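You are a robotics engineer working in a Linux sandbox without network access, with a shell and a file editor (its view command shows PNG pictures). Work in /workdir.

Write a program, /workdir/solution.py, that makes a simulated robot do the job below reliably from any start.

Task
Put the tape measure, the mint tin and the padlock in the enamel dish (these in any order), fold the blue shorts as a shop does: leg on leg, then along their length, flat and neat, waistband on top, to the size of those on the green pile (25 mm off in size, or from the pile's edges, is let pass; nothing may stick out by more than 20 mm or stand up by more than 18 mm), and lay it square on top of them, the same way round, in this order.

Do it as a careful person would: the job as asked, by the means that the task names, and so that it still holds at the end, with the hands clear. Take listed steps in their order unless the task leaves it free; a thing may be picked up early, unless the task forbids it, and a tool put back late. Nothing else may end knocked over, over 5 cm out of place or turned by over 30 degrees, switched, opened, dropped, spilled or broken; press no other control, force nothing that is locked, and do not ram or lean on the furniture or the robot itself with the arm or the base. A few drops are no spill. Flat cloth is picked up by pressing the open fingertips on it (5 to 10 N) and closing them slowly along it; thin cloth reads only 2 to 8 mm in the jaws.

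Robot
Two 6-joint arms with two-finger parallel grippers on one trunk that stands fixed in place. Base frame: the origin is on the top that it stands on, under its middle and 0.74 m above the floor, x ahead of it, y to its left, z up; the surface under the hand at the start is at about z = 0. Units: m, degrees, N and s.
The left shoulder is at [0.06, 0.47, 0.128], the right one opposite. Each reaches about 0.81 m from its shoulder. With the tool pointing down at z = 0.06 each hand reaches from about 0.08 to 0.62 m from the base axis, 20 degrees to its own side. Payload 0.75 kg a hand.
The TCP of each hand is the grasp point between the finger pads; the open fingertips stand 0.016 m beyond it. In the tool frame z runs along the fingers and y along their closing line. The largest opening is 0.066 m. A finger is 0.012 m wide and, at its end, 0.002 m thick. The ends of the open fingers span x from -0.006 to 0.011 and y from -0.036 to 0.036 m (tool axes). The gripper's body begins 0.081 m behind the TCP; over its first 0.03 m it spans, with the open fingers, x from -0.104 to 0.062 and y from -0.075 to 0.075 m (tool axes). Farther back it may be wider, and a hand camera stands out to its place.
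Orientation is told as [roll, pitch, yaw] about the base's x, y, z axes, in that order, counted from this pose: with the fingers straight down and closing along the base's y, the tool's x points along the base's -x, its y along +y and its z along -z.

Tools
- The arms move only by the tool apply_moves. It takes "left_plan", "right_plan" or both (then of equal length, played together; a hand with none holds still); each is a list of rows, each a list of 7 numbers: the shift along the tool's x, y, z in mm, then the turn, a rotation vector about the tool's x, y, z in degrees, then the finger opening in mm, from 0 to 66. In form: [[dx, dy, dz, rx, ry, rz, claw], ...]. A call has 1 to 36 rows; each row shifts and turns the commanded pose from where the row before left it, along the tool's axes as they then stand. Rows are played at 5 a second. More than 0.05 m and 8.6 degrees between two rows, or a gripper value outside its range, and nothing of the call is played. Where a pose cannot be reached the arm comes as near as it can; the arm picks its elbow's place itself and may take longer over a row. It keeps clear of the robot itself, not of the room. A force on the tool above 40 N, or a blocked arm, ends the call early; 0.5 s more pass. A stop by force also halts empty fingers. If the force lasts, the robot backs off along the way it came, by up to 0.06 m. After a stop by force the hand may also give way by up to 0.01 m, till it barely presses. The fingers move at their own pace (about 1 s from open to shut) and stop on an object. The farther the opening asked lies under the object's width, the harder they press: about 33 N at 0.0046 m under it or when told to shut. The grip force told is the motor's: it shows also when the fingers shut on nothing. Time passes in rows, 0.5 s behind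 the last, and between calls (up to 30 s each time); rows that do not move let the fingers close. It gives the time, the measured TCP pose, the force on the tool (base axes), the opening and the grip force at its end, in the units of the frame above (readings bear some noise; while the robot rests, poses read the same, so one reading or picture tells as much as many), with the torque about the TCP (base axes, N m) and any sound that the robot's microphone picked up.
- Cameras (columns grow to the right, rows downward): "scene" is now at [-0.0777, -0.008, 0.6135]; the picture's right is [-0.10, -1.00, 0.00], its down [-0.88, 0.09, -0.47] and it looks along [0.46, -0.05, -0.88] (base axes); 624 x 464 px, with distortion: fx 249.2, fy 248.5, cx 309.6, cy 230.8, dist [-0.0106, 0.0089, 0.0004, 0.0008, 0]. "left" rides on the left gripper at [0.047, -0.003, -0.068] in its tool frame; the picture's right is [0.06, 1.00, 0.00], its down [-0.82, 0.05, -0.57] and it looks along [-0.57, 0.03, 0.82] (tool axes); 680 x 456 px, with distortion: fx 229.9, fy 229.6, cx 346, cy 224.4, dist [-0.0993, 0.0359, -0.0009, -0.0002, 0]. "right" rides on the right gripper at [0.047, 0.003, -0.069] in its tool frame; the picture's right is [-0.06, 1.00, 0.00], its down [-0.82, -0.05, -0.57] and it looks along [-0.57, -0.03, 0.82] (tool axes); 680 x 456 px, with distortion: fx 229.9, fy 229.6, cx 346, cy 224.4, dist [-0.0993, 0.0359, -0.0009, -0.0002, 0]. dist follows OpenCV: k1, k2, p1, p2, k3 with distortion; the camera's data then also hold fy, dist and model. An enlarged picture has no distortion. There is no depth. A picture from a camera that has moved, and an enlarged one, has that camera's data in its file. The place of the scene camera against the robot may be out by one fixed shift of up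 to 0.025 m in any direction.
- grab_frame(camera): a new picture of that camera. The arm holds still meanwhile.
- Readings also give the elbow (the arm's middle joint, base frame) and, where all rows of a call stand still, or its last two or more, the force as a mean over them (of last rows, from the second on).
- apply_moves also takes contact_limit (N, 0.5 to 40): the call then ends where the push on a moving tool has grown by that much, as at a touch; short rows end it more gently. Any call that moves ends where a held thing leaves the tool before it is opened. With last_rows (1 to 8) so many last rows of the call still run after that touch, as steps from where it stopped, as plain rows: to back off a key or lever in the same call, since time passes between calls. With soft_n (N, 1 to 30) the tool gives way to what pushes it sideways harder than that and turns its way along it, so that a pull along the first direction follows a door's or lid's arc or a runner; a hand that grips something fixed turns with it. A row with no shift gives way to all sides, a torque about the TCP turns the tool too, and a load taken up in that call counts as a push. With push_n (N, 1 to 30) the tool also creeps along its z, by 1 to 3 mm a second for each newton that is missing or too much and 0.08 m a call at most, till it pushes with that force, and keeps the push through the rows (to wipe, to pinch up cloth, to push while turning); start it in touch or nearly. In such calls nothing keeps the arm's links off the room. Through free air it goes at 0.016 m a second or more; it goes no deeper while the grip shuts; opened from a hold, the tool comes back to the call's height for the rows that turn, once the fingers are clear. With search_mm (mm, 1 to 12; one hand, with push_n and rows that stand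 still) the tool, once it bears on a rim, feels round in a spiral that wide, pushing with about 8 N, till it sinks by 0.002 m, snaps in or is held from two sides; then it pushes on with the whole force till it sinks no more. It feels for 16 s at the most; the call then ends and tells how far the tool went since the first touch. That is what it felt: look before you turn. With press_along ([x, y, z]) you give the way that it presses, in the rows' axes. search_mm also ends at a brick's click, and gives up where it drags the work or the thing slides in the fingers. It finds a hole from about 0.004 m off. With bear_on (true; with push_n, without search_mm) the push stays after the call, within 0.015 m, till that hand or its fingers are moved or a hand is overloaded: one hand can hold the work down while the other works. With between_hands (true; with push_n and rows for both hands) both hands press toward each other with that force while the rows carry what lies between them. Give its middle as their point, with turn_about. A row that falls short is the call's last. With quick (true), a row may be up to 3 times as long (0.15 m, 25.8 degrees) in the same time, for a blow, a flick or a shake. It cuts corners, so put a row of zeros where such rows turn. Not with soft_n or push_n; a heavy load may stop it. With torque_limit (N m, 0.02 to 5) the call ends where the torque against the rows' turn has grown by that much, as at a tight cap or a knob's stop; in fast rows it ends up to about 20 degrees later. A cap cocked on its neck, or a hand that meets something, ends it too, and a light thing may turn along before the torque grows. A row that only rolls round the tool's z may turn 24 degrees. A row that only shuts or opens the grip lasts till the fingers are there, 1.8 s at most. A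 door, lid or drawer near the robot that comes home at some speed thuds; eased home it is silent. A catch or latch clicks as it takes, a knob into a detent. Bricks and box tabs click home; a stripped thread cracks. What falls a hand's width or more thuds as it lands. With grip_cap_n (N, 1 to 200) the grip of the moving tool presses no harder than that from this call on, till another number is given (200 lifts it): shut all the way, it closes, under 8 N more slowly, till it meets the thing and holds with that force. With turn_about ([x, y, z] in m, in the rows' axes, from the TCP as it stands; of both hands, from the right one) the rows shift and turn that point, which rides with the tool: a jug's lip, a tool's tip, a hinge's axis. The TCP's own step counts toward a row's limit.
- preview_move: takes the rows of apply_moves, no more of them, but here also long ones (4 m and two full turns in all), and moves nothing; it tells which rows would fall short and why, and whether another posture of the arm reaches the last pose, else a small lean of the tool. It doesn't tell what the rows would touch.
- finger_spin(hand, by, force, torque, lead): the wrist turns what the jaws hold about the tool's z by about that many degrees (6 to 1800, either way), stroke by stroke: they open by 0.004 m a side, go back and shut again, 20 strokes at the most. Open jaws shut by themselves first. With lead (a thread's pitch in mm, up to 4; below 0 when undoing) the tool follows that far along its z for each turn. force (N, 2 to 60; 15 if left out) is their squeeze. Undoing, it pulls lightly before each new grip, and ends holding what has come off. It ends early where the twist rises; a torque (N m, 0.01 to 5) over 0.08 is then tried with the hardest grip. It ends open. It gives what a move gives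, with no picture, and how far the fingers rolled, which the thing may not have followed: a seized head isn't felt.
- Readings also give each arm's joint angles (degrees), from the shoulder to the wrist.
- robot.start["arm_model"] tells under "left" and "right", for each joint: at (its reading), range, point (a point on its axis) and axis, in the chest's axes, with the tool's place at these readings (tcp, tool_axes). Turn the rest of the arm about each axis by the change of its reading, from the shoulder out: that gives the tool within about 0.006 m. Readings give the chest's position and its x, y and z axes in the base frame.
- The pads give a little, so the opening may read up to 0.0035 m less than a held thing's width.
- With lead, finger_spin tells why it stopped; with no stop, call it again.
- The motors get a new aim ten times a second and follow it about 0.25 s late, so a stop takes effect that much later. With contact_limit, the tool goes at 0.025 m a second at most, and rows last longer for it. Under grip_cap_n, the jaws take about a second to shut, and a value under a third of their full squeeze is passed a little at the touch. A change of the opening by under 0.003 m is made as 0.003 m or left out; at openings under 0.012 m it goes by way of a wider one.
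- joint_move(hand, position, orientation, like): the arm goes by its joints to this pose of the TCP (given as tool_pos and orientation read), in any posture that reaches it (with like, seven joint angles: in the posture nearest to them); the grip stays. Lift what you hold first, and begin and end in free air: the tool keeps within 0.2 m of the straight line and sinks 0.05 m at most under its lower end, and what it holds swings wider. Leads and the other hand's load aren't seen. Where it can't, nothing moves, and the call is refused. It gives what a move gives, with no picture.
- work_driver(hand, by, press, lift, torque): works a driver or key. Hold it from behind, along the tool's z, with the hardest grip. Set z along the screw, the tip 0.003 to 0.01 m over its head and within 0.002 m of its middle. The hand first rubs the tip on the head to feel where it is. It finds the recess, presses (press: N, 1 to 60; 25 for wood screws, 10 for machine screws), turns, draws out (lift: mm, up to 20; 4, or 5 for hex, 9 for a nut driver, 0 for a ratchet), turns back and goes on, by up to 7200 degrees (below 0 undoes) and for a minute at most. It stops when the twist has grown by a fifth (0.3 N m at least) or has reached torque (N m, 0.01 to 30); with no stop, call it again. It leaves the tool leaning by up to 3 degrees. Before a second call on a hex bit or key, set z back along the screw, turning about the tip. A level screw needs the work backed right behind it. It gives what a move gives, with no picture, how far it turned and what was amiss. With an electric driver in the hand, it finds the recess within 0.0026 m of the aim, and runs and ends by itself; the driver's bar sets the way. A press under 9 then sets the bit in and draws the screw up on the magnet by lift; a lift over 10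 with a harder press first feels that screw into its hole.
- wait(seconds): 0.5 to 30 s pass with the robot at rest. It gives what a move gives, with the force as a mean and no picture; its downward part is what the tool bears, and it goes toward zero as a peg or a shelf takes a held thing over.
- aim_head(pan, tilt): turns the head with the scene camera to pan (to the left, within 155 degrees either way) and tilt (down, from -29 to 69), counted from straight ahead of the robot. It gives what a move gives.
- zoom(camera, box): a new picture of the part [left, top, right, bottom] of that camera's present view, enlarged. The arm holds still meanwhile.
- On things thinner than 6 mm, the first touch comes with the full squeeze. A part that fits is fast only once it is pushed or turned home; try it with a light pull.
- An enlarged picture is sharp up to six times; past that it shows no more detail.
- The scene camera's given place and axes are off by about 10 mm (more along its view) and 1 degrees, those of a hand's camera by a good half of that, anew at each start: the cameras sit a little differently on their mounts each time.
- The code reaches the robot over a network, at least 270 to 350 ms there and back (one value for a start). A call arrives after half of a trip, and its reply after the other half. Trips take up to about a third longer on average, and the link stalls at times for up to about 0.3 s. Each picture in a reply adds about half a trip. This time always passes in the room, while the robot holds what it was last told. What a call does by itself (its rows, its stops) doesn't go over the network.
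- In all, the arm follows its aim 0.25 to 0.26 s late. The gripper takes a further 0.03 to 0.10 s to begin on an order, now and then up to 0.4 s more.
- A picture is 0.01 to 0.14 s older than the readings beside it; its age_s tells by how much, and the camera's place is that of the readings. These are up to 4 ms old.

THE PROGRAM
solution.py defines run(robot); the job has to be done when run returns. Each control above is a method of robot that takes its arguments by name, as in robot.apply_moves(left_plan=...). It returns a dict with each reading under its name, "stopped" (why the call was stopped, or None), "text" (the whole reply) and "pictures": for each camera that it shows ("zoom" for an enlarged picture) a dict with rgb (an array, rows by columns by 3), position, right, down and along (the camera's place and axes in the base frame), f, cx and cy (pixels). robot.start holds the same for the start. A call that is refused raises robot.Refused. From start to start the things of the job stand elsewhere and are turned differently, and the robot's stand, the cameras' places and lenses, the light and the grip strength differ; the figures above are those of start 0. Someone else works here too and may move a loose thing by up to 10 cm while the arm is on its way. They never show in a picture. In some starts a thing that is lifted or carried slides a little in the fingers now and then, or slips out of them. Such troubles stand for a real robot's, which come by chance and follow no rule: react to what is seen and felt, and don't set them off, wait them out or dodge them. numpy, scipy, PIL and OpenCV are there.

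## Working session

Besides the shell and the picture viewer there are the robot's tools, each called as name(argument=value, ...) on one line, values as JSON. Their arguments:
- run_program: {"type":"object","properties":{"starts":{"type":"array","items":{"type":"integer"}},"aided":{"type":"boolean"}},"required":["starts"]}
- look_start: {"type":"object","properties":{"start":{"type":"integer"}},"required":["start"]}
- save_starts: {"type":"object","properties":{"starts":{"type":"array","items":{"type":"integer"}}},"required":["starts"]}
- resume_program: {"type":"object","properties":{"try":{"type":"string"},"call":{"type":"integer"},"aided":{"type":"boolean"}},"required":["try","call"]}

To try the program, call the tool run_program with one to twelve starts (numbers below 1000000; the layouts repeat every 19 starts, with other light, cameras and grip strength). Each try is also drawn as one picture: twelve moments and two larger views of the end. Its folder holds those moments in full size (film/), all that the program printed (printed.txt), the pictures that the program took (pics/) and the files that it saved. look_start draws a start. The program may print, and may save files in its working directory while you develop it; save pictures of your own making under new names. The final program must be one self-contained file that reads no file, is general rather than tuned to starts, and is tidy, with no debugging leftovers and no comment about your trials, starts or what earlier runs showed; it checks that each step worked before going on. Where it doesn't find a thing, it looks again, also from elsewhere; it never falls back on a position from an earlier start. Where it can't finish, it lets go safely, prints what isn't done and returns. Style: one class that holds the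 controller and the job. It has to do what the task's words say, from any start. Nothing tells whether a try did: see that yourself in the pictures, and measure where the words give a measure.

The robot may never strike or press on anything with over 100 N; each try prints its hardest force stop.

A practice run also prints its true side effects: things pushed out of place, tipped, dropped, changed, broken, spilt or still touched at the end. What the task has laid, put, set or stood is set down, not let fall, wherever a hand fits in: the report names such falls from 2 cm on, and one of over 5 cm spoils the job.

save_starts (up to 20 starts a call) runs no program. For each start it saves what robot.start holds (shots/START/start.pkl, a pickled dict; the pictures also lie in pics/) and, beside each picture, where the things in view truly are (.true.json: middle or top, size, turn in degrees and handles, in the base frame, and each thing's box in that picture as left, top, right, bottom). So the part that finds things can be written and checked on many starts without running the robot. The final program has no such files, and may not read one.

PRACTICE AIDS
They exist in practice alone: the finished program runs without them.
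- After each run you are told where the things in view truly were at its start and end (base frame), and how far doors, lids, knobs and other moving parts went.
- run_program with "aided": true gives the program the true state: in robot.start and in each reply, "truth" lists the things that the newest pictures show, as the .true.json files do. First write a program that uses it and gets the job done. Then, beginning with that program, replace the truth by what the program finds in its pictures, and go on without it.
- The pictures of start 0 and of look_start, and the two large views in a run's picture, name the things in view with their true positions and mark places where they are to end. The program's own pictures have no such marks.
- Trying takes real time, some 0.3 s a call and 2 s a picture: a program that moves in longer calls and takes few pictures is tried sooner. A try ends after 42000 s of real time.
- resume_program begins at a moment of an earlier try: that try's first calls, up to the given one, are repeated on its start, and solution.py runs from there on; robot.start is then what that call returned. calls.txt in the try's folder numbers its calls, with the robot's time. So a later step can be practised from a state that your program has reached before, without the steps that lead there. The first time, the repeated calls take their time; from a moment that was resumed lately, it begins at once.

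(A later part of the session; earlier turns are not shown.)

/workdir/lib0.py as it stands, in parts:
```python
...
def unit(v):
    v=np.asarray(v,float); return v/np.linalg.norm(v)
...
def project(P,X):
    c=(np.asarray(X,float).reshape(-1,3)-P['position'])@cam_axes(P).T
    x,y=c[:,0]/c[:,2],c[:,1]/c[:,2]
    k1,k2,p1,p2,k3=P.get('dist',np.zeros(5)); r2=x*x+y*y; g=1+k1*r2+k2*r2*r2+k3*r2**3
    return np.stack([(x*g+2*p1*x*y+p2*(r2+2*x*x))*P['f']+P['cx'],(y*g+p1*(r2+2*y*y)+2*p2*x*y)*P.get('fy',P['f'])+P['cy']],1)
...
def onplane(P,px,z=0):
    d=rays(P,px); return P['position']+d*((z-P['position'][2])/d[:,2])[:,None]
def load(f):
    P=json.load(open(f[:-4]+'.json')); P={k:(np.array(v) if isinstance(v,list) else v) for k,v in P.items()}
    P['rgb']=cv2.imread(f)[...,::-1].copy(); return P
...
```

run_program(starts=[0,1,3,4,5,6,7,10,11,13,17,18], aided=true)

```text
start 0: the program ran to its end; ended at 28 s after 36 calls; force stops 0; side effects: none; picture: runs/005_start0/film.png
truly, at the start (base frame, m): tape measure middle [0.599, -0.27, 0.01], turned 73.0 degrees; pocket dish top [0.31, -0.36, 0.004], turned 90.0 degrees; mint tin middle [0.535, -0.19, 0.009], turned -136.0 degrees; padlock middle [0.454, -0.405, 0.008], turned -123.0 degrees; blue shorts middle [0.348, 0.095, 0.029], its own corners (two of the hem, then the upper outer ends) [[0.425, 0.04, 0.008], [0.425, 0.157, 0.001], [0.272, 0.11, 0.002], [0.384, 0.003, 0.005]], the middle of its top edge [0.278, 0.004, 0.002], 20% lying open; folded green shorts middle [0.416, 0.495, 0.024], turned 107.0 degrees; folded green shorts middle [0.422, 0.498, 0.008], turned 105.0 degrees; enamel dish middle [0.31, -0.36, 0.013], turned 90.0 degrees
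truly, at the end (base frame, m): tape measure middle [0.599, -0.27, 0.01], turned 73.0 degrees; pocket dish top [0.31, -0.36, 0.004], turned 90.0 degrees; mint tin middle [0.535, -0.19, 0.009], turned -136.0 degrees; padlock middle [0.454, -0.405, 0.008], turned -123.0 degrees; blue shorts middle [0.348, 0.095, 0.029], its own corners (two of the hem, then the upper outer ends) [[0.425, 0.04, 0.008], [0.425, 0.157, 0.001], [0.272, 0.11, 0.002], [0.384, 0.003, 0.005]], the middle of its top edge [0.278, 0.004, 0.002], 20% lying open; enamel dish middle [0.31, -0.36, 0.013], turned 90.0 degrees

start 1: the program ran to its end; ended at 32 s after 36 calls; force stops 0; side effects: none; picture: runs/005_start1/film.png
truly, at the start (base frame, m): tape measure middle [0.492, -0.327, 0.01], turned -167.0 degrees; pocket dish top [0.327, -0.295, 0.004], turned -171.0 degrees; mint tin middle [0.533, -0.205, 0.009], turned 61.0 degrees; padlock middle [0.35, -0.138, 0.008], turned -84.0 degrees; blue shorts middle [0.358, 0.049, 0.029], its own corners (two of the hem, then the upper outer ends) [[0.432, -0.01, 0.008], [0.439, 0.107, 0.001], [0.283, 0.068, 0.002], [0.389, -0.045, 0.005]], the middle of its top edge [0.283, -0.038, 0.002], 20% lying open; enamel dish middle [0.327, -0.295, 0.013], turned -171.0 degrees; folded green shorts middle [0.35, 0.453, 0.024], turned 108.0 degrees
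truly, at the end (base frame, m): tape measure middle [0.547, -0.302, 0.01], turned -166.0 degrees; pocket dish top [0.327, -0.295, 0.004], turned -171.0 degrees; mint tin middle [0.533, -0.205, 0.009], turned 61.0 degrees; padlock middle [0.35, -0.138, 0.008], turned -84.0 degrees; blue shorts middle [0.358, 0.049, 0.029], its own corners (two of the hem, then the upper outer ends) [[0.432, -0.01, 0.008], [0.439, 0.107, 0.001], [0.283, 0.068, 0.002], [0.389, -0.045, 0.005]], the middle of its top edge [0.283, -0.038, 0.002], 20% lying open; enamel dish middle [0.327, -0.295, 0.013], turned -171.0 degrees; folded green shorts middle [0.35, 0.453, 0.024], turned 108.0 degrees; folded green shorts middle [0.357, 0.455, 0.008], turned 105.0 degrees

start 3: the program ran to its end; ended at 32 s after 36 calls; force stops 0; side effects: none; picture: runs/005_start3/film.png
truly, at the start (base frame, m): tape measure middle [0.331, -0.19, 0.01], turned 76.0 degrees; pocket dish top [0.26, -0.31, 0.004], turned 90.0 degrees; mint tin middle [0.512, -0.233, 0.009], turned -101.0 degrees; padlock middle [0.427, -0.399, 0.008], turned 100.0 degrees; blue shorts middle [0.367, 0.13, 0.029], its own corners (two of the hem, then the upper outer ends) [[0.441, 0.072, 0.008], [0.447, 0.189, 0.001], [0.292, 0.148, 0.002], [0.399, 0.037, 0.005]], the middle of its top edge [0.293, 0.042, 0.002], 20% lying open; enamel dish middle [0.26, -0.31, 0.013], turned 90.0 degrees
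truly, at the end (base frame, m): tape measure middle [0.331, -0.19, 0.01], turned 76.0 degrees; pocket dish top [0.26, -0.31, 0.004], turned 90.0 degrees; mint tin middle [0.512, -0.233, 0.009], turned -101.0 degrees; padlock middle [0.427, -0.399, 0.008], turned 100.0 degrees; blue shorts middle [0.367, 0.13, 0.029], its own corners (two of the hem, then the upper outer ends) [[0.441, 0.072, 0.008], [0.447, 0.189, 0.001], [0.292, 0.148, 0.002], [0.399, 0.037, 0.005]], the middle of its top edge [0.293, 0.042, 0.002], 20% lying open; enamel dish middle [0.26, -0.31, 0.013], turned 90.0 degrees

start 4: the program ran to its end; ended at 29 s after 36 calls; force stops 0; side effects: none; picture: runs/005_start4/film.png
truly, at the start (base frame, m): tape measure middle [0.58, -0.204, 0.01], turned -61.0 degrees; pocket dish top [0.31, -0.31, 0.004], turned 90.0 degrees; mint tin middle [0.331, -0.151, 0.009], turned -139.0 degrees; padlock middle [0.42, -0.421, 0.008], turned 83.0 degrees; blue shorts middle [0.412, 0.06, 0.029], its own corners (two of the hem, then the upper outer ends) [[0.494, 0.012, 0.008], [0.483, 0.129, 0.001], [0.335, 0.066, 0.002], [0.457, -0.028, 0.005]], the middle of its top edge [0.351, -0.038, 0.002], 20% lying open; folded green shorts middle [0.396, 0.553, 0.024], turned 77.0 degrees; folded green shorts middle [0.399, 0.554, 0.008], turned 75.0 degrees; enamel dish middle [0.31, -0.31, 0.013], turned 90.0 degrees
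truly, at the end (base frame, m): tape measure middle [0.58, -0.204, 0.01], turned -61.0 degrees; pocket dish top [0.31, -0.31, 0.004], turned 90.0 degrees; mint tin middle [0.331, -0.151, 0.009], turned -139.0 degrees; padlock middle [0.42, -0.421, 0.008], turned 83.0 degrees; blue shorts middle [0.412, 0.06, 0.029], its own corners (two of the hem, then the upper outer ends) [[0.494, 0.012, 0.008], [0.483, 0.129, 0.001], [0.335, 0.066, 0.002], [0.457, -0.028, 0.005]], the middle of its top edge [0.351, -0.038, 0.002], 20% lying open; enamel dish middle [0.31, -0.31, 0.013], turned 90.0 degrees

start 5: the program ran to its end; ended at 30 s after 36 calls; force stops 0; side effects: none; picture: runs/005_start5/film.png
truly, at the start (base frame, m): tape measure middle [0.393, -0.428, 0.01], turned -7.0 degrees; pocket dish top [0.26, -0.31, 0.004], turned 90.0 degrees; mint tin middle [0.418, -0.257, 0.009], turned 69.0 degrees; padlock middle [0.484, -0.143, 0.008], turned 164.0 degrees; blue shorts middle [0.337, 0.089, 0.029], its own corners (two of the hem, then the upper outer ends) [[0.418, 0.038, 0.008], [0.41, 0.155, 0.001], [0.26, 0.098, 0.002], [0.379, -0.001, 0.005]], the middle of its top edge [0.273, -0.007, 0.002], 20% lying open; enamel dish middle [0.26, -0.31, 0.013], turned 90.0 degrees; folded green shorts middle [0.335, 0.604, 0.024], turned 98.0 degrees; folded green shorts middle [0.34, 0.613, 0.008], turned 95.0 degrees
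truly, at the end (base frame, m): tape measure middle [0.393, -0.428, 0.01], turned -7.0 degrees; pocket dish top [0.26, -0.31, 0.004], turned 90.0 degrees; mint tin middle [0.418, -0.257, 0.009], turned 69.0 degrees; padlock middle [0.484, -0.143, 0.008], turned 164.0 degrees; blue shorts middle [0.337, 0.089, 0.029], its own corners (two of the hem, then the upper outer ends) [[0.418, 0.038, 0.008], [0.41, 0.155, 0.001], [0.26, 0.098, 0.002], [0.379, -0.001, 0.005]], the middle of its top edge [0.273, -0.007, 0.002], 20% lying open; enamel dish middle [0.26, -0.31, 0.013], turned 90.0 degrees

start 6: the program ran to its end; ended at 31 s after 36 calls; force stops 0; side effects: none; picture: runs/005_start6/film.png
truly, at the start (base frame, m): tape measure middle [0.448, -0.416, 0.01], turned 154.0 degrees; pocket dish top [0.31, -0.36, 0.004], turned 90.0 degrees; mint tin middle [0.556, -0.415, 0.009], turned 147.0 degrees; padlock middle [0.522, -0.324, 0.008], turned 76.0 degrees; blue shorts middle [0.378, 0.015, 0.029], its own corners (two of the hem, then the upper outer ends) [[0.411, -0.075, 0.008], [0.477, 0.022, 0.001], [0.324, 0.069, 0.002], [0.357, -0.082, 0.005]], the middle of its top edge [0.269, -0.022, 0.002], 20% lying open; folded green shorts middle [0.372, 0.485, 0.024], turned 97.0 degrees; folded green shorts middle [0.377, 0.495, 0.008], turned 94.0 degrees; enamel dish middle [0.31, -0.36, 0.013], turned 90.0 degrees
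truly, at the end (base frame, m): tape measure middle [0.448, -0.416, 0.01], turned 154.0 degrees; pocket dish top [0.31, -0.36, 0.004], turned 90.0 degrees; mint tin middle [0.556, -0.415, 0.009], turned 147.0 degrees; padlock middle [0.522, -0.324, 0.008], turned 76.0 degrees; blue shorts middle [0.378, 0.015, 0.029], its own corners (two of the hem, then the upper outer ends) [[0.411, -0.075, 0.008], [0.477, 0.022, 0.001], [0.324, 0.069, 0.002], [0.357, -0.082, 0.005]], the middle of its top edge [0.269, -0.022, 0.002], 20% lying open; enamel dish middle [0.31, -0.36, 0.013], turned 90.0 degrees; folded green shorts middle [0.372, 0.485, 0.024], turned 97.0 degrees; folded green shorts middle [0.377, 0.495, 0.008], turned 94.0 degrees

start 7: the program ran to its end; ended at 29 s after 36 calls; force stops 0; side effects: none; picture: runs/005_start7/film.png
truly, at the start (base frame, m): tape measure middle [0.567, -0.36, 0.01], turned -29.0 degrees; pocket dish top [0.38, -0.334, 0.004], turned -29.0 degrees; mint tin middle [0.529, -0.228, 0.009], turned 160.0 degrees; padlock middle [0.607, -0.278, 0.008], turned -13.0 degrees; blue shorts middle [0.337, 0.067, 0.029], its own corners (two of the hem, then the upper outer ends) [[0.395, -0.009, 0.008], [0.429, 0.102, 0.001], [0.269, 0.102, 0.002], [0.344, -0.032, 0.005]], the middle of its top edge [0.243, 0.0, 0.002], 20% lying open; folded green shorts middle [0.347, 0.385, 0.024], turned 97.0 degrees; folded green shorts middle [0.352, 0.394, 0.008], turned 94.0 degrees; enamel dish middle [0.38, -0.334, 0.013], turned -29.0 degrees
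truly, at the end (base frame, m): tape measure middle [0.525, -0.331, 0.01], turned -30.0 degrees; pocket dish top [0.38, -0.334, 0.004], turned -29.0 degrees; mint tin middle [0.529, -0.228, 0.009], turned 160.0 degrees; padlock middle [0.607, -0.278, 0.008], turned -13.0 degrees; blue shorts middle [0.337, 0.067, 0.029], its own corners (two of the hem, then the upper outer ends) [[0.395, -0.009, 0.008], [0.429, 0.102, 0.001], [0.269, 0.102, 0.002], [0.344, -0.032, 0.005]], the middle of its top edge [0.243, 0.0, 0.002], 20% lying open; folded green shorts middle [0.347, 0.385, 0.024], turned 97.0 degrees; folded green shorts middle [0.352, 0.394, 0.008], turned 94.0 degrees; enamel dish middle [0.38, -0.334, 0.013], turned -29.0 degrees

start 10: the program ran to its end; ended at 31 s after 36 calls; force stops 0; side effects: none; picture: runs/005_start10/film.png
truly, at the start (base frame, m): tape measure middle [0.528, -0.382, 0.01], turned 67.0 degrees; pocket dish top [0.392, -0.389, 0.004], turned 81.0 degrees; mint tin middle [0.421, -0.15, 0.009], turned -42.0 degrees; padlock middle [0.548, -0.252, 0.008], turned 18.0 degrees; blue shorts middle [0.404, 0.053, 0.029], its own corners (two of the hem, then the upper outer ends) [[0.456, -0.026, 0.008], [0.499, 0.083, 0.001], [0.339, 0.094, 0.002], [0.405, -0.046, 0.005]], the middle of its top edge [0.306, -0.007, 0.002], 20% lying open; enamel dish middle [0.392, -0.389, 0.013], turned 81.0 degrees
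truly, at the end (base frame, m): tape measure middle [0.528, -0.382, 0.01], turned 67.0 degrees; pocket dish top [0.392, -0.389, 0.004], turned 81.0 degrees; mint tin middle [0.421, -0.15, 0.009], turned -42.0 degrees; padlock middle [0.548, -0.252, 0.008], turned 18.0 degrees; blue shorts middle [0.404, 0.053, 0.029], its own corners (two of the hem, then the upper outer ends) [[0.456, -0.026, 0.008], [0.499, 0.083, 0.001], [0.339, 0.094, 0.002], [0.405, -0.046, 0.005]], the middle of its top edge [0.306, -0.007, 0.002], 20% lying open; enamel dish middle [0.392, -0.389, 0.013], turned 81.0 degrees; folded green shorts middle [0.362, 0.445, 0.024], turned 70.0 degrees; folded green shorts middle [0.361, 0.442, 0.008], turned 68.0 degrees

start 11: the program ran to its end; ended at 31 s after 36 calls; force stops 0; side effects: none; picture: runs/005_start11/film.png
truly, at the start (base frame, m): tape measure middle [0.53, -0.176, 0.01], turned -29.0 degrees; pocket dish top [0.31, -0.36, 0.004], turned 90.0 degrees; mint tin middle [0.398, -0.163, 0.009], turned 122.0 degrees; padlock middle [0.507, -0.384, 0.008], turned 34.0 degrees; blue shorts middle [0.385, 0.028, 0.029], its own corners (two of the hem, then the upper outer ends) [[0.414, -0.062, 0.008], [0.484, 0.031, 0.001], [0.333, 0.085, 0.002], [0.359, -0.067, 0.005]], the middle of its top edge [0.274, -0.003, 0.002], 20% lying open; folded green shorts middle [0.355, 0.506, 0.024], turned 93.0 degrees; folded green shorts middle [0.362, 0.518, 0.008], turned 90.0 degrees; enamel dish middle [0.31, -0.36, 0.013], turned 90.0 degrees
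truly, at the end (base frame, m): tape measure middle [0.53, -0.176, 0.01], turned -29.0 degrees; pocket dish top [0.31, -0.36, 0.004], turned 90.0 degrees; mint tin middle [0.398, -0.163, 0.009], turned 122.0 degrees; padlock middle [0.507, -0.384, 0.008], turned 34.0 degrees; blue shorts middle [0.385, 0.028, 0.029], its own corners (two of the hem, then the upper outer ends) [[0.414, -0.062, 0.008], [0.484, 0.031, 0.001], [0.333, 0.085, 0.002], [0.359, -0.067, 0.005]], the middle of its top edge [0.274, -0.003, 0.002], 20% lying open; enamel dish middle [0.31, -0.36, 0.013], turned 90.0 degrees; folded green shorts middle [0.355, 0.506, 0.024], turned 93.0 degrees; folded green shorts middle [0.362, 0.518, 0.008], turned 90.0 degrees

start 13: the program ran to its end; ended at 29 s after 36 calls; force stops 0; side effects: none; picture: runs/005_start13/film.png
truly, at the start (base frame, m): tape measure middle [0.498, -0.328, 0.01], turned -109.0 degrees; pocket dish top [0.26, -0.36, 0.004], turned 90.0 degrees; mint tin middle [0.267, -0.472, 0.009], turned 22.0 degrees; padlock middle [0.417, -0.266, 0.008], turned 136.0 degrees; blue shorts middle [0.337, 0.065, 0.029], its own corners (two of the hem, then the upper outer ends) [[0.393, -0.012, 0.008], [0.43, 0.1, 0.001], [0.27, 0.103, 0.002], [0.343, -0.033, 0.005]], the middle of its top edge [0.242, 0.001, 0.002], 20% lying open; folded green shorts middle [0.335, 0.487, 0.024], turned 108.0 degrees; folded green shorts middle [0.342, 0.489, 0.008], turned 105.0 degrees; enamel dish middle [0.26, -0.36, 0.013], turned 90.0 degrees
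truly, at the end (base frame, m): tape measure middle [0.498, -0.328, 0.01], turned -109.0 degrees; pocket dish top [0.26, -0.36, 0.004], turned 90.0 degrees; mint tin middle [0.267, -0.472, 0.009], turned 22.0 degrees; padlock middle [0.417, -0.266, 0.008], turned 136.0 degrees; blue shorts middle [0.337, 0.065, 0.029], its own corners (two of the hem, then the upper outer ends) [[0.393, -0.012, 0.008], [0.43, 0.1, 0.001], [0.27, 0.103, 0.002], [0.343, -0.033, 0.005]], the middle of its top edge [0.242, 0.001, 0.002], 20% lying open; enamel dish middle [0.26, -0.36, 0.013], turned 90.0 degrees; folded green shorts middle [0.335, 0.487, 0.024], turned 108.0 degrees; folded green shorts middle [0.342, 0.489, 0.008], turned 105.0 degrees

start 17: the program ran to its end; ended at 29 s after 36 calls; force stops 0; side effects: none; picture: runs/005_start17/film.png
truly, at the start (base frame, m): tape measure middle [0.579, -0.341, 0.01], turned 109.0 degrees; pocket dish top [0.31, -0.36, 0.004], turned 90.0 degrees; mint tin middle [0.445, -0.302, 0.009], turned 28.0 degrees; padlock middle [0.578, -0.243, 0.008], turned -159.0 degrees; blue shorts middle [0.386, 0.064, 0.029], its own corners (two of the hem, then the upper outer ends) [[0.452, -0.005, 0.008], [0.474, 0.11, 0.001], [0.315, 0.092, 0.002], [0.404, -0.033, 0.005]], the middle of its top edge [0.3, -0.013, 0.002], 20% lying open; enamel dish middle [0.31, -0.36, 0.013], turned 90.0 degrees
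truly, at the end (base frame, m): tape measure middle [0.579, -0.341, 0.01], turned 109.0 degrees; pocket dish top [0.31, -0.36, 0.004], turned 90.0 degrees; mint tin middle [0.445, -0.302, 0.009], turned 28.0 degrees; padlock middle [0.578, -0.243, 0.008], turned -159.0 degrees; blue shorts middle [0.386, 0.064, 0.029], its own corners (two of the hem, then the upper outer ends) [[0.452, -0.005, 0.008], [0.474, 0.11, 0.001], [0.315, 0.092, 0.002], [0.404, -0.033, 0.005]], the middle of its top edge [0.3, -0.013, 0.002], 20% lying open; enamel dish middle [0.31, -0.36, 0.013], turned 90.0 degrees; folded green shorts middle [0.331, 0.466, 0.024], turned 101.0 degrees; folded green shorts middle [0.334, 0.473, 0.008], turned 98.0 degrees

start 18: the program ran to its end; ended at 29 s after 36 calls; force stops 0; side effects: none; picture: runs/005_start18/film.png
truly, at the start (base frame, m): tape measure middle [0.589, -0.346, 0.01], turned 68.0 degrees; pocket dish top [0.31, -0.36, 0.004], turned 90.0 degrees; mint tin middle [0.475, -0.236, 0.009], turned 104.0 degrees; padlock middle [0.589, -0.203, 0.008], turned 75.0 degrees; blue shorts middle [0.289, 0.009, 0.029], its own corners (two of the hem, then the upper outer ends) [[0.356, -0.059, 0.008], [0.376, 0.057, 0.001], [0.217, 0.036, 0.002], [0.309, -0.088, 0.005]], the middle of its top edge [0.204, -0.07, 0.002], 20% lying open; folded green shorts middle [0.328, 0.453, 0.024], turned 103.0 degrees; enamel dish middle [0.31, -0.36, 0.013], turned 90.0 degrees; folded green shorts middle [0.33, 0.459, 0.008], turned 100.0 degrees
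truly, at the end (base frame, m): tape measure middle [0.613, -0.275, 0.01], turned 66.0 degrees; pocket dish top [0.31, -0.36, 0.004], turned 90.0 degrees; mint tin middle [0.475, -0.236, 0.009], turned 104.0 degrees; padlock middle [0.589, -0.203, 0.008], turned 75.0 degrees; blue shorts middle [0.289, 0.009, 0.029], its own corners (two of the hem, then the upper outer ends) [[0.356, -0.059, 0.008], [0.376, 0.057, 0.001], [0.217, 0.036, 0.002], [0.309, -0.088, 0.005]], the middle of its top edge [0.204, -0.07, 0.002], 20% lying open; enamel dish middle [0.31, -0.36, 0.013], turned 90.0 degrees; folded green shorts middle [0.328, 0.453, 0.024], turned 103.0 degrees; folded green shorts middle [0.33, 0.459, 0.008], turned 100.0 degrees
```

```bash
cd /workdir; grep -h '^T[01]' runs/005*/log.txt | cut -c1-14 | tr '\n' ' '; df -h . | tail -1
```

```text
T0 1798708293. T1 1798708397. T0 1798708300. T1 1798708414. T0 1798708254. T1 1798708372. T0 1798708256. T1 1798708373. T0 1798708259. T1 1798708374. T0 1798708296. T1 1798708405. T0 1798708248. T1 1798708365. T0 1798708299. T1 1798708410. T0 1798708293. T1 1798708400. T0 1798708255. T1 1798708371. T0 1798708297. T1 1798708406. T0 1798708258. T1 1798708376. /dev/vda        252G  2.0G   80G   3% /
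```

```bash
cd /workdir; cat > cal1.py <<'EOF'
from lib0 import *
import glob
from scipy.optimize import least_squares
def tip(P,p,R):
    g=cv2.GaussianBlur(P['rgb'],(0,0),1).astype(float); v=g.max(2); white=np.percentile(v,85)
    m=((v<.42*white)&(v-g.min(2)<.1*white)).astype(np.uint8)
    m=cv2.morphologyEx(m,cv2.MORPH_OPEN,np.ones((4,4)))
    n,l,st,_=cv2.connectedComponentsWithStats(m); k=1+np.argmax(st[1:,4])
    u=project(P,[p,p+.016*R[:,2]]); d=unit(u[1]-u[0])
    px=np.argwhere(l==k)[:,::-1].astype(float)
    sc=P['f']/np.linalg.norm(p-P['position'])
    px=px[np.linalg.norm(px-u[1],axis=1)<.07*sc]
    s=px@d; return px[s>s.max()-.0015*sc].mean(0)
def corr(P,x):
    Q=dict(P); M=Rot.from_rotvec(x[3:6]).as_matrix()
    Q['position']=P['position']+x[:3]
    for k in('right','down','along'): Q[k]=M@P[k]
    return Q
def hull_px(P,name):
    hsv=cv2.cvtColor(cv2.GaussianBlur(P['rgb'],(0,0),1),cv2.COLOR_RGB2HSV).astype(int); H,S,V=hsv[...,0],hsv[...,1],hsv[...,2]
    m={'mint tin':(H>60)&(H<95)&(S>70),'enamel dish':((H<8)|(H>170))&(S>110)}[name].astype(np.uint8)
    cs,_=cv2.findContours(m,0,1); c=max(cs,key=cv2.contourArea); return cv2.convexHull(c)[:,0].astype(float)
def boxpts(t):
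    s=np.array(t['size'])/2; M=Rot.from_euler('z',t['yaw'],degrees=True).as_matrix()
    return np.array([t['centre']+M@(s*[a,b,c]) for a in(-1,1) for b in(-1,1) for c in(-1,1)])
def cen(X):
    m=cv2.moments(cv2.convexHull((X[:,:2]*1000).astype(np.float32))); return np.array([m['m10'],m['m01']])/m['m00']
def fit(D,use=None):
    obs=[(P,p+R@[.002,0,.016],tip(P,p,R)) for h,(p,R),q,P,_ in D['tips']]
    def res(x,use=use): return np.concatenate([(onplane(corr(P,x),u,X[2])[0]-X)[:2]/.003 for i,(P,X,u) in enumerate(obs) if use is None or i in use]+[x[:3]/.015,x[3:6]/.015])
    x=least_squares(res,np.zeros(6),loss='soft_l1',f_scale=1.5).x
    return x,res(x,None)[:-6].reshape(-1,2)*3,obs
if __name__=='__main__':
    ims=[]
    for f in sorted(glob.glob('runs/005*/cal.pkl')):
        D=pickle.load(open(f,'rb')); x,r,obs=fit(D)
        print(f[9:16],np.round(x[:3]*1000),np.round(np.degrees(x[3:]),1),'L',' '.join('%d,%d'%tuple(np.round(a)) for a in r[0::2]),' R',' '.join('%d,%d'%tuple(np.round(a)) for a in r[1::2]),end=' | ')
        for n in('mint tin','enamel dish'):
            P=corr(D['obj'][n],x); t=D['truth'][n]
            print(np.round(cen(onplane(P,hull_px(P,n),t['centre'][2]))-np.array(t['centre'][:2])*1000),end='')
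        print()
        row=[]
        for P,X,u in obs:
            im=cv2.getRectSubPix(P['rgb'][...,::-1].copy(),(90,90),tuple(u)); cv2.circle(im,(45,45),2,(0,0,255),-1); row.append(im)
        ims.append(np.hstack(row))
    cv2.imwrite('v/a.png',np.vstack(ims))
EOF
python3 cal1.py
```

```text
start0/ [-3. -7. -3.] [-0.8 -0.2  0.2] L 2,6 -5,-11 -81,-26 2,4 2,1  R -2,-1 12,25 -2,-5 2,-1 1,3 | [5. 1.][ 4. -4.]
start1/ [  2.   7. -18.] [-0.1  0.5 -0.7] L 1,7 -2,-6 -86,-44 0,2 2,1  R 0,-1 4,7 -3,-2 -1,0 4,0 | [ 6. -0.][ 5. -3.]
start10 [ -9.   2. -13.] [-0.5 -0.   0.6] L 0,3 1,-8 -3,2 0,-1 3,-1  R 1,-4 -11,13 -1,-5 2,0 1,2 | [ 8. -2.][ 6. -4.]
start11 [  3.   8. -41.] [0.5 0.2 0.4] L 2,2 0,-14 -92,9 2,-1 -1,-1  R 2,-4 -7,3 -1,-6 2,2 5,3 | [5. 2.][ 6. -2.]
start13 [10. -7.  2.] [0.8 1.3 0. ] L -2,0 15,-62 -80,-16 1,3 1,0  R -16,-2 13,65 3,9 2,-3 -7,2 | [-7. -5.][-3. -8.]
start17 [ -0.  -6. -25.] [-0.   0.2  0.2] L 1,5 -1,-11 -97,-29 4,4 1,1  R 1,-2 0,11 -2,-1 0,-1 1,2 | [ 7. -2.][ 6. -7.]
start18 [ -8. -10. -15.] [-0.2 -0.6 -0.3] L 1,6 -11,-12 -85,-36 63,2 -1,5  R -1,-1 4,9 -2,-5 1,-1 4,1 | [4. 1.][ 3. -1.]
start3/ [-12.  -6.  -0.] [-1.2 -1.7 -0.1] L 1,1 -12,-23 1,8 3,1 -7,-1  R -2,-2 2,7 -4,-8 17,12 3,-3 | [3. 0.][0. 1.]
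start4/ [ -6.  -1. -22.] [-0.1  0.3  0.3] L 1,3 -4,-17 1,4 3,-1 0,-3  R 2,-3 -1,12 -2,-2 -1,1 1,2 | [ 5. -1.][ 6. -6.]
start5/ [ -8.   9. -12.] [ 0.8  0.4 -0.5] L 1,3 -5,-14 -2,4 0,0 0,-1  R -2,-3 4,2 -5,-5 23,19 4,0 | [ 2. -2.][ 1. -3.]
start6/ [ -4. -15.  -0.] [ 1.  -0.1 -0.1] L 1,5 -10,-18 -73,-12 8,6 2,0  R 2,-2 2,12 -2,-1 -3,0 2,1 | [ 7. -2.][ 6. -6.]
start7/ [ -5.   9. -13.] [-0.4 -0.9  1. ] L -1,5 0,-13 -1,9 50,-28 1,1  R 0,-4 -9,16 -1,-5 2,-1 -1,3 | [ 5. -1.][ 5. -5.]
```

View /workdir/v/a.png

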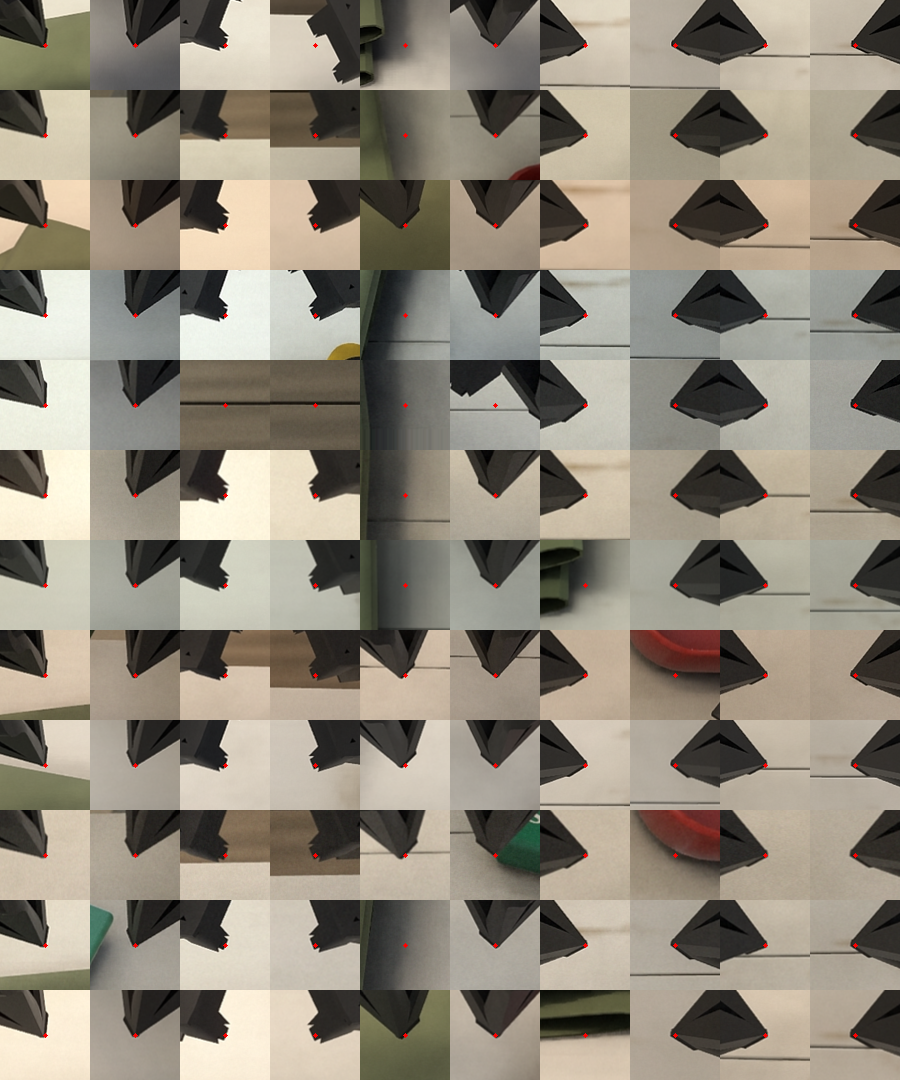

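```bash
cd /workdir; cat >> lib0.py <<'EOF'
def topview(P,x0,x1,y0,y1,res=.001,z=0):
    """rows: x from x1 down to x0; cols: y from y1 down to y0"""
    xs=np.arange(x1,x0,-res); ys=np.arange(y1,y0,-res); X,Y=np.meshgrid(xs,ys,indexing='ij')
    u=project(P,np.c_[X.ravel(),Y.ravel(),np.full(X.size,z)]).reshape(*X.shape,2).astype(np.float32)
    return cv2.remap(P['rgb'],u[...,0],u[...,1],cv2.INTER_LINEAR)
EOF
python3 -c "
from cal1 import *
ims=[]
for s in (0,4,6):
    D=pickle.load(open(f'runs/005_start{s}/cal.pkl','rb')); x,_,_=fit(D); x[:2]-=[.005,-.001]
    t=D['truth']['blue shorts']; c=np.round(t['centre'],2); r=.0005
    P=corr(D['obj']['heap'],x); x1,y1=c[0]+.15,c[1]+.16
    im=topview(P,x1-.32,x1,y1-.32,y1,r)[...,::-1].copy()
    for i,p in enumerate(t['own_corners']+[t['neck']]):
        u=(int((y1-p[1])/r),int((x1-p[0])/r)); cv2.circle(im,u,4,(0,0,255),-1); cv2.putText(im,'HHABN'[i],u,0,.7,(0,255,255),2)
    for k in range(0,32,4):
        cv2.putText(im,'%.2f'%(x1-k/100),(0,k*20+4),0,.4,(0,0,0),1); cv2.putText(im,'%.2f'%(y1-k/100),(k*20-12,630),0,.4,(0,0,0),1)
        for j in range(0,32,4): cv2.circle(im,(k*20,j*20),1,(0,0,0),-1)
    ims.append(im[:640,:640])
cv2.imwrite('v/a.png',np.hstack(ims))
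"
```

```text
(no output)
```

View /workdir/v/a.png

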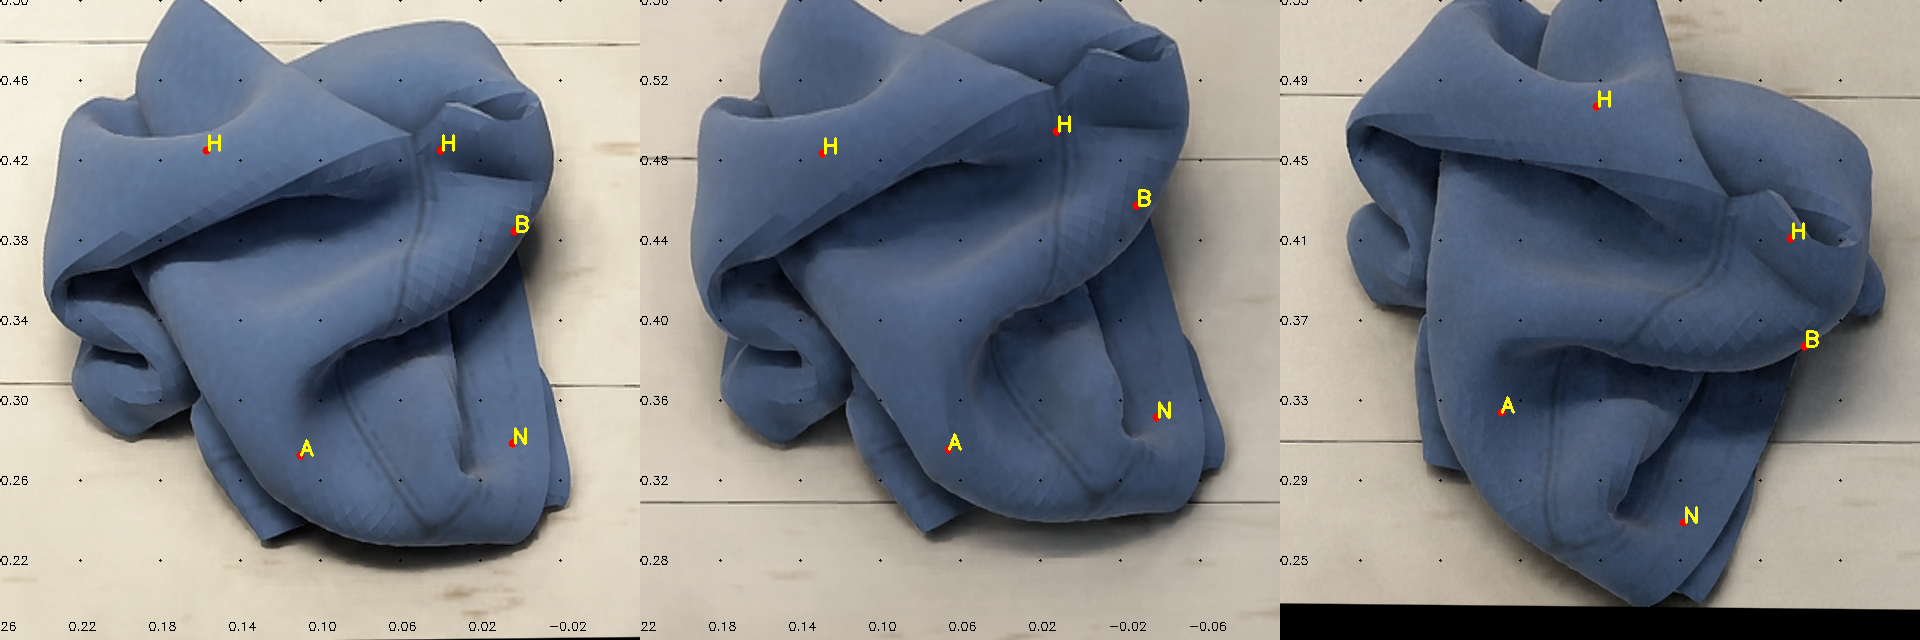

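```bash
cd /workdir
python3 -c "
from cal1 import *
rows=[]
for f in sorted(glob.glob('runs/005*/cal.pkl')):
    D=pickle.load(open(f,'rb')); x,_,_=fit(D); col=[]
    for n in ('tape measure','mint tin','padlock'):
        P=corr(D['obj'][n],x); u=project(P,D['truth'][n]['centre'])[0]
        col.append(cv2.resize(cv2.getRectSubPix(P['rgb'][...,::-1].copy(),(220,220),tuple(u)),(130,130),interpolation=cv2.INTER_AREA))
    rows.append(np.vstack(col))
    if 'start0' in f:
        S=corr(D['S'],x); S0=S
cv2.imwrite('v/a.png',np.hstack(rows))
ims=[]
for f in sorted(glob.glob('runs/005*/cal.pkl'))[::2]:
    D=pickle.load(open(f,'rb')); x,_,_=fit(D); S=corr(D['S'],x)
    im=topview(S,-.1,.8,-.7,.9,.003)[...,::-1].copy()
    for a in np.arange(-.1,.8,.1):
        for b in np.arange(-.7,.9,.1): cv2.circle(im,(int((.9-b)/.003),int((.8-a)/.003)),2 if abs(a)<.01 or abs(b)<.01 else 1,(0,0,255),-1)
    ims.append(im)
a=np.vstack([np.hstack(ims[:3]),np.hstack(ims[3:])]); r=np.hstack(rows)
cv2.imwrite('v/a.png',np.vstack([a,cv2.copyMakeBorder(r,0,0,0,a.shape[1]-r.shape[1],0)]))
P=load('start0/pics/000_scene.png'); print(onplane(P,[[352,24],[385,120]],-.74))
"
```

```text
[[ 3.152  -0.7918 -0.74  ]
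 [ 1.5782 -0.7796 -0.74  ]]
```

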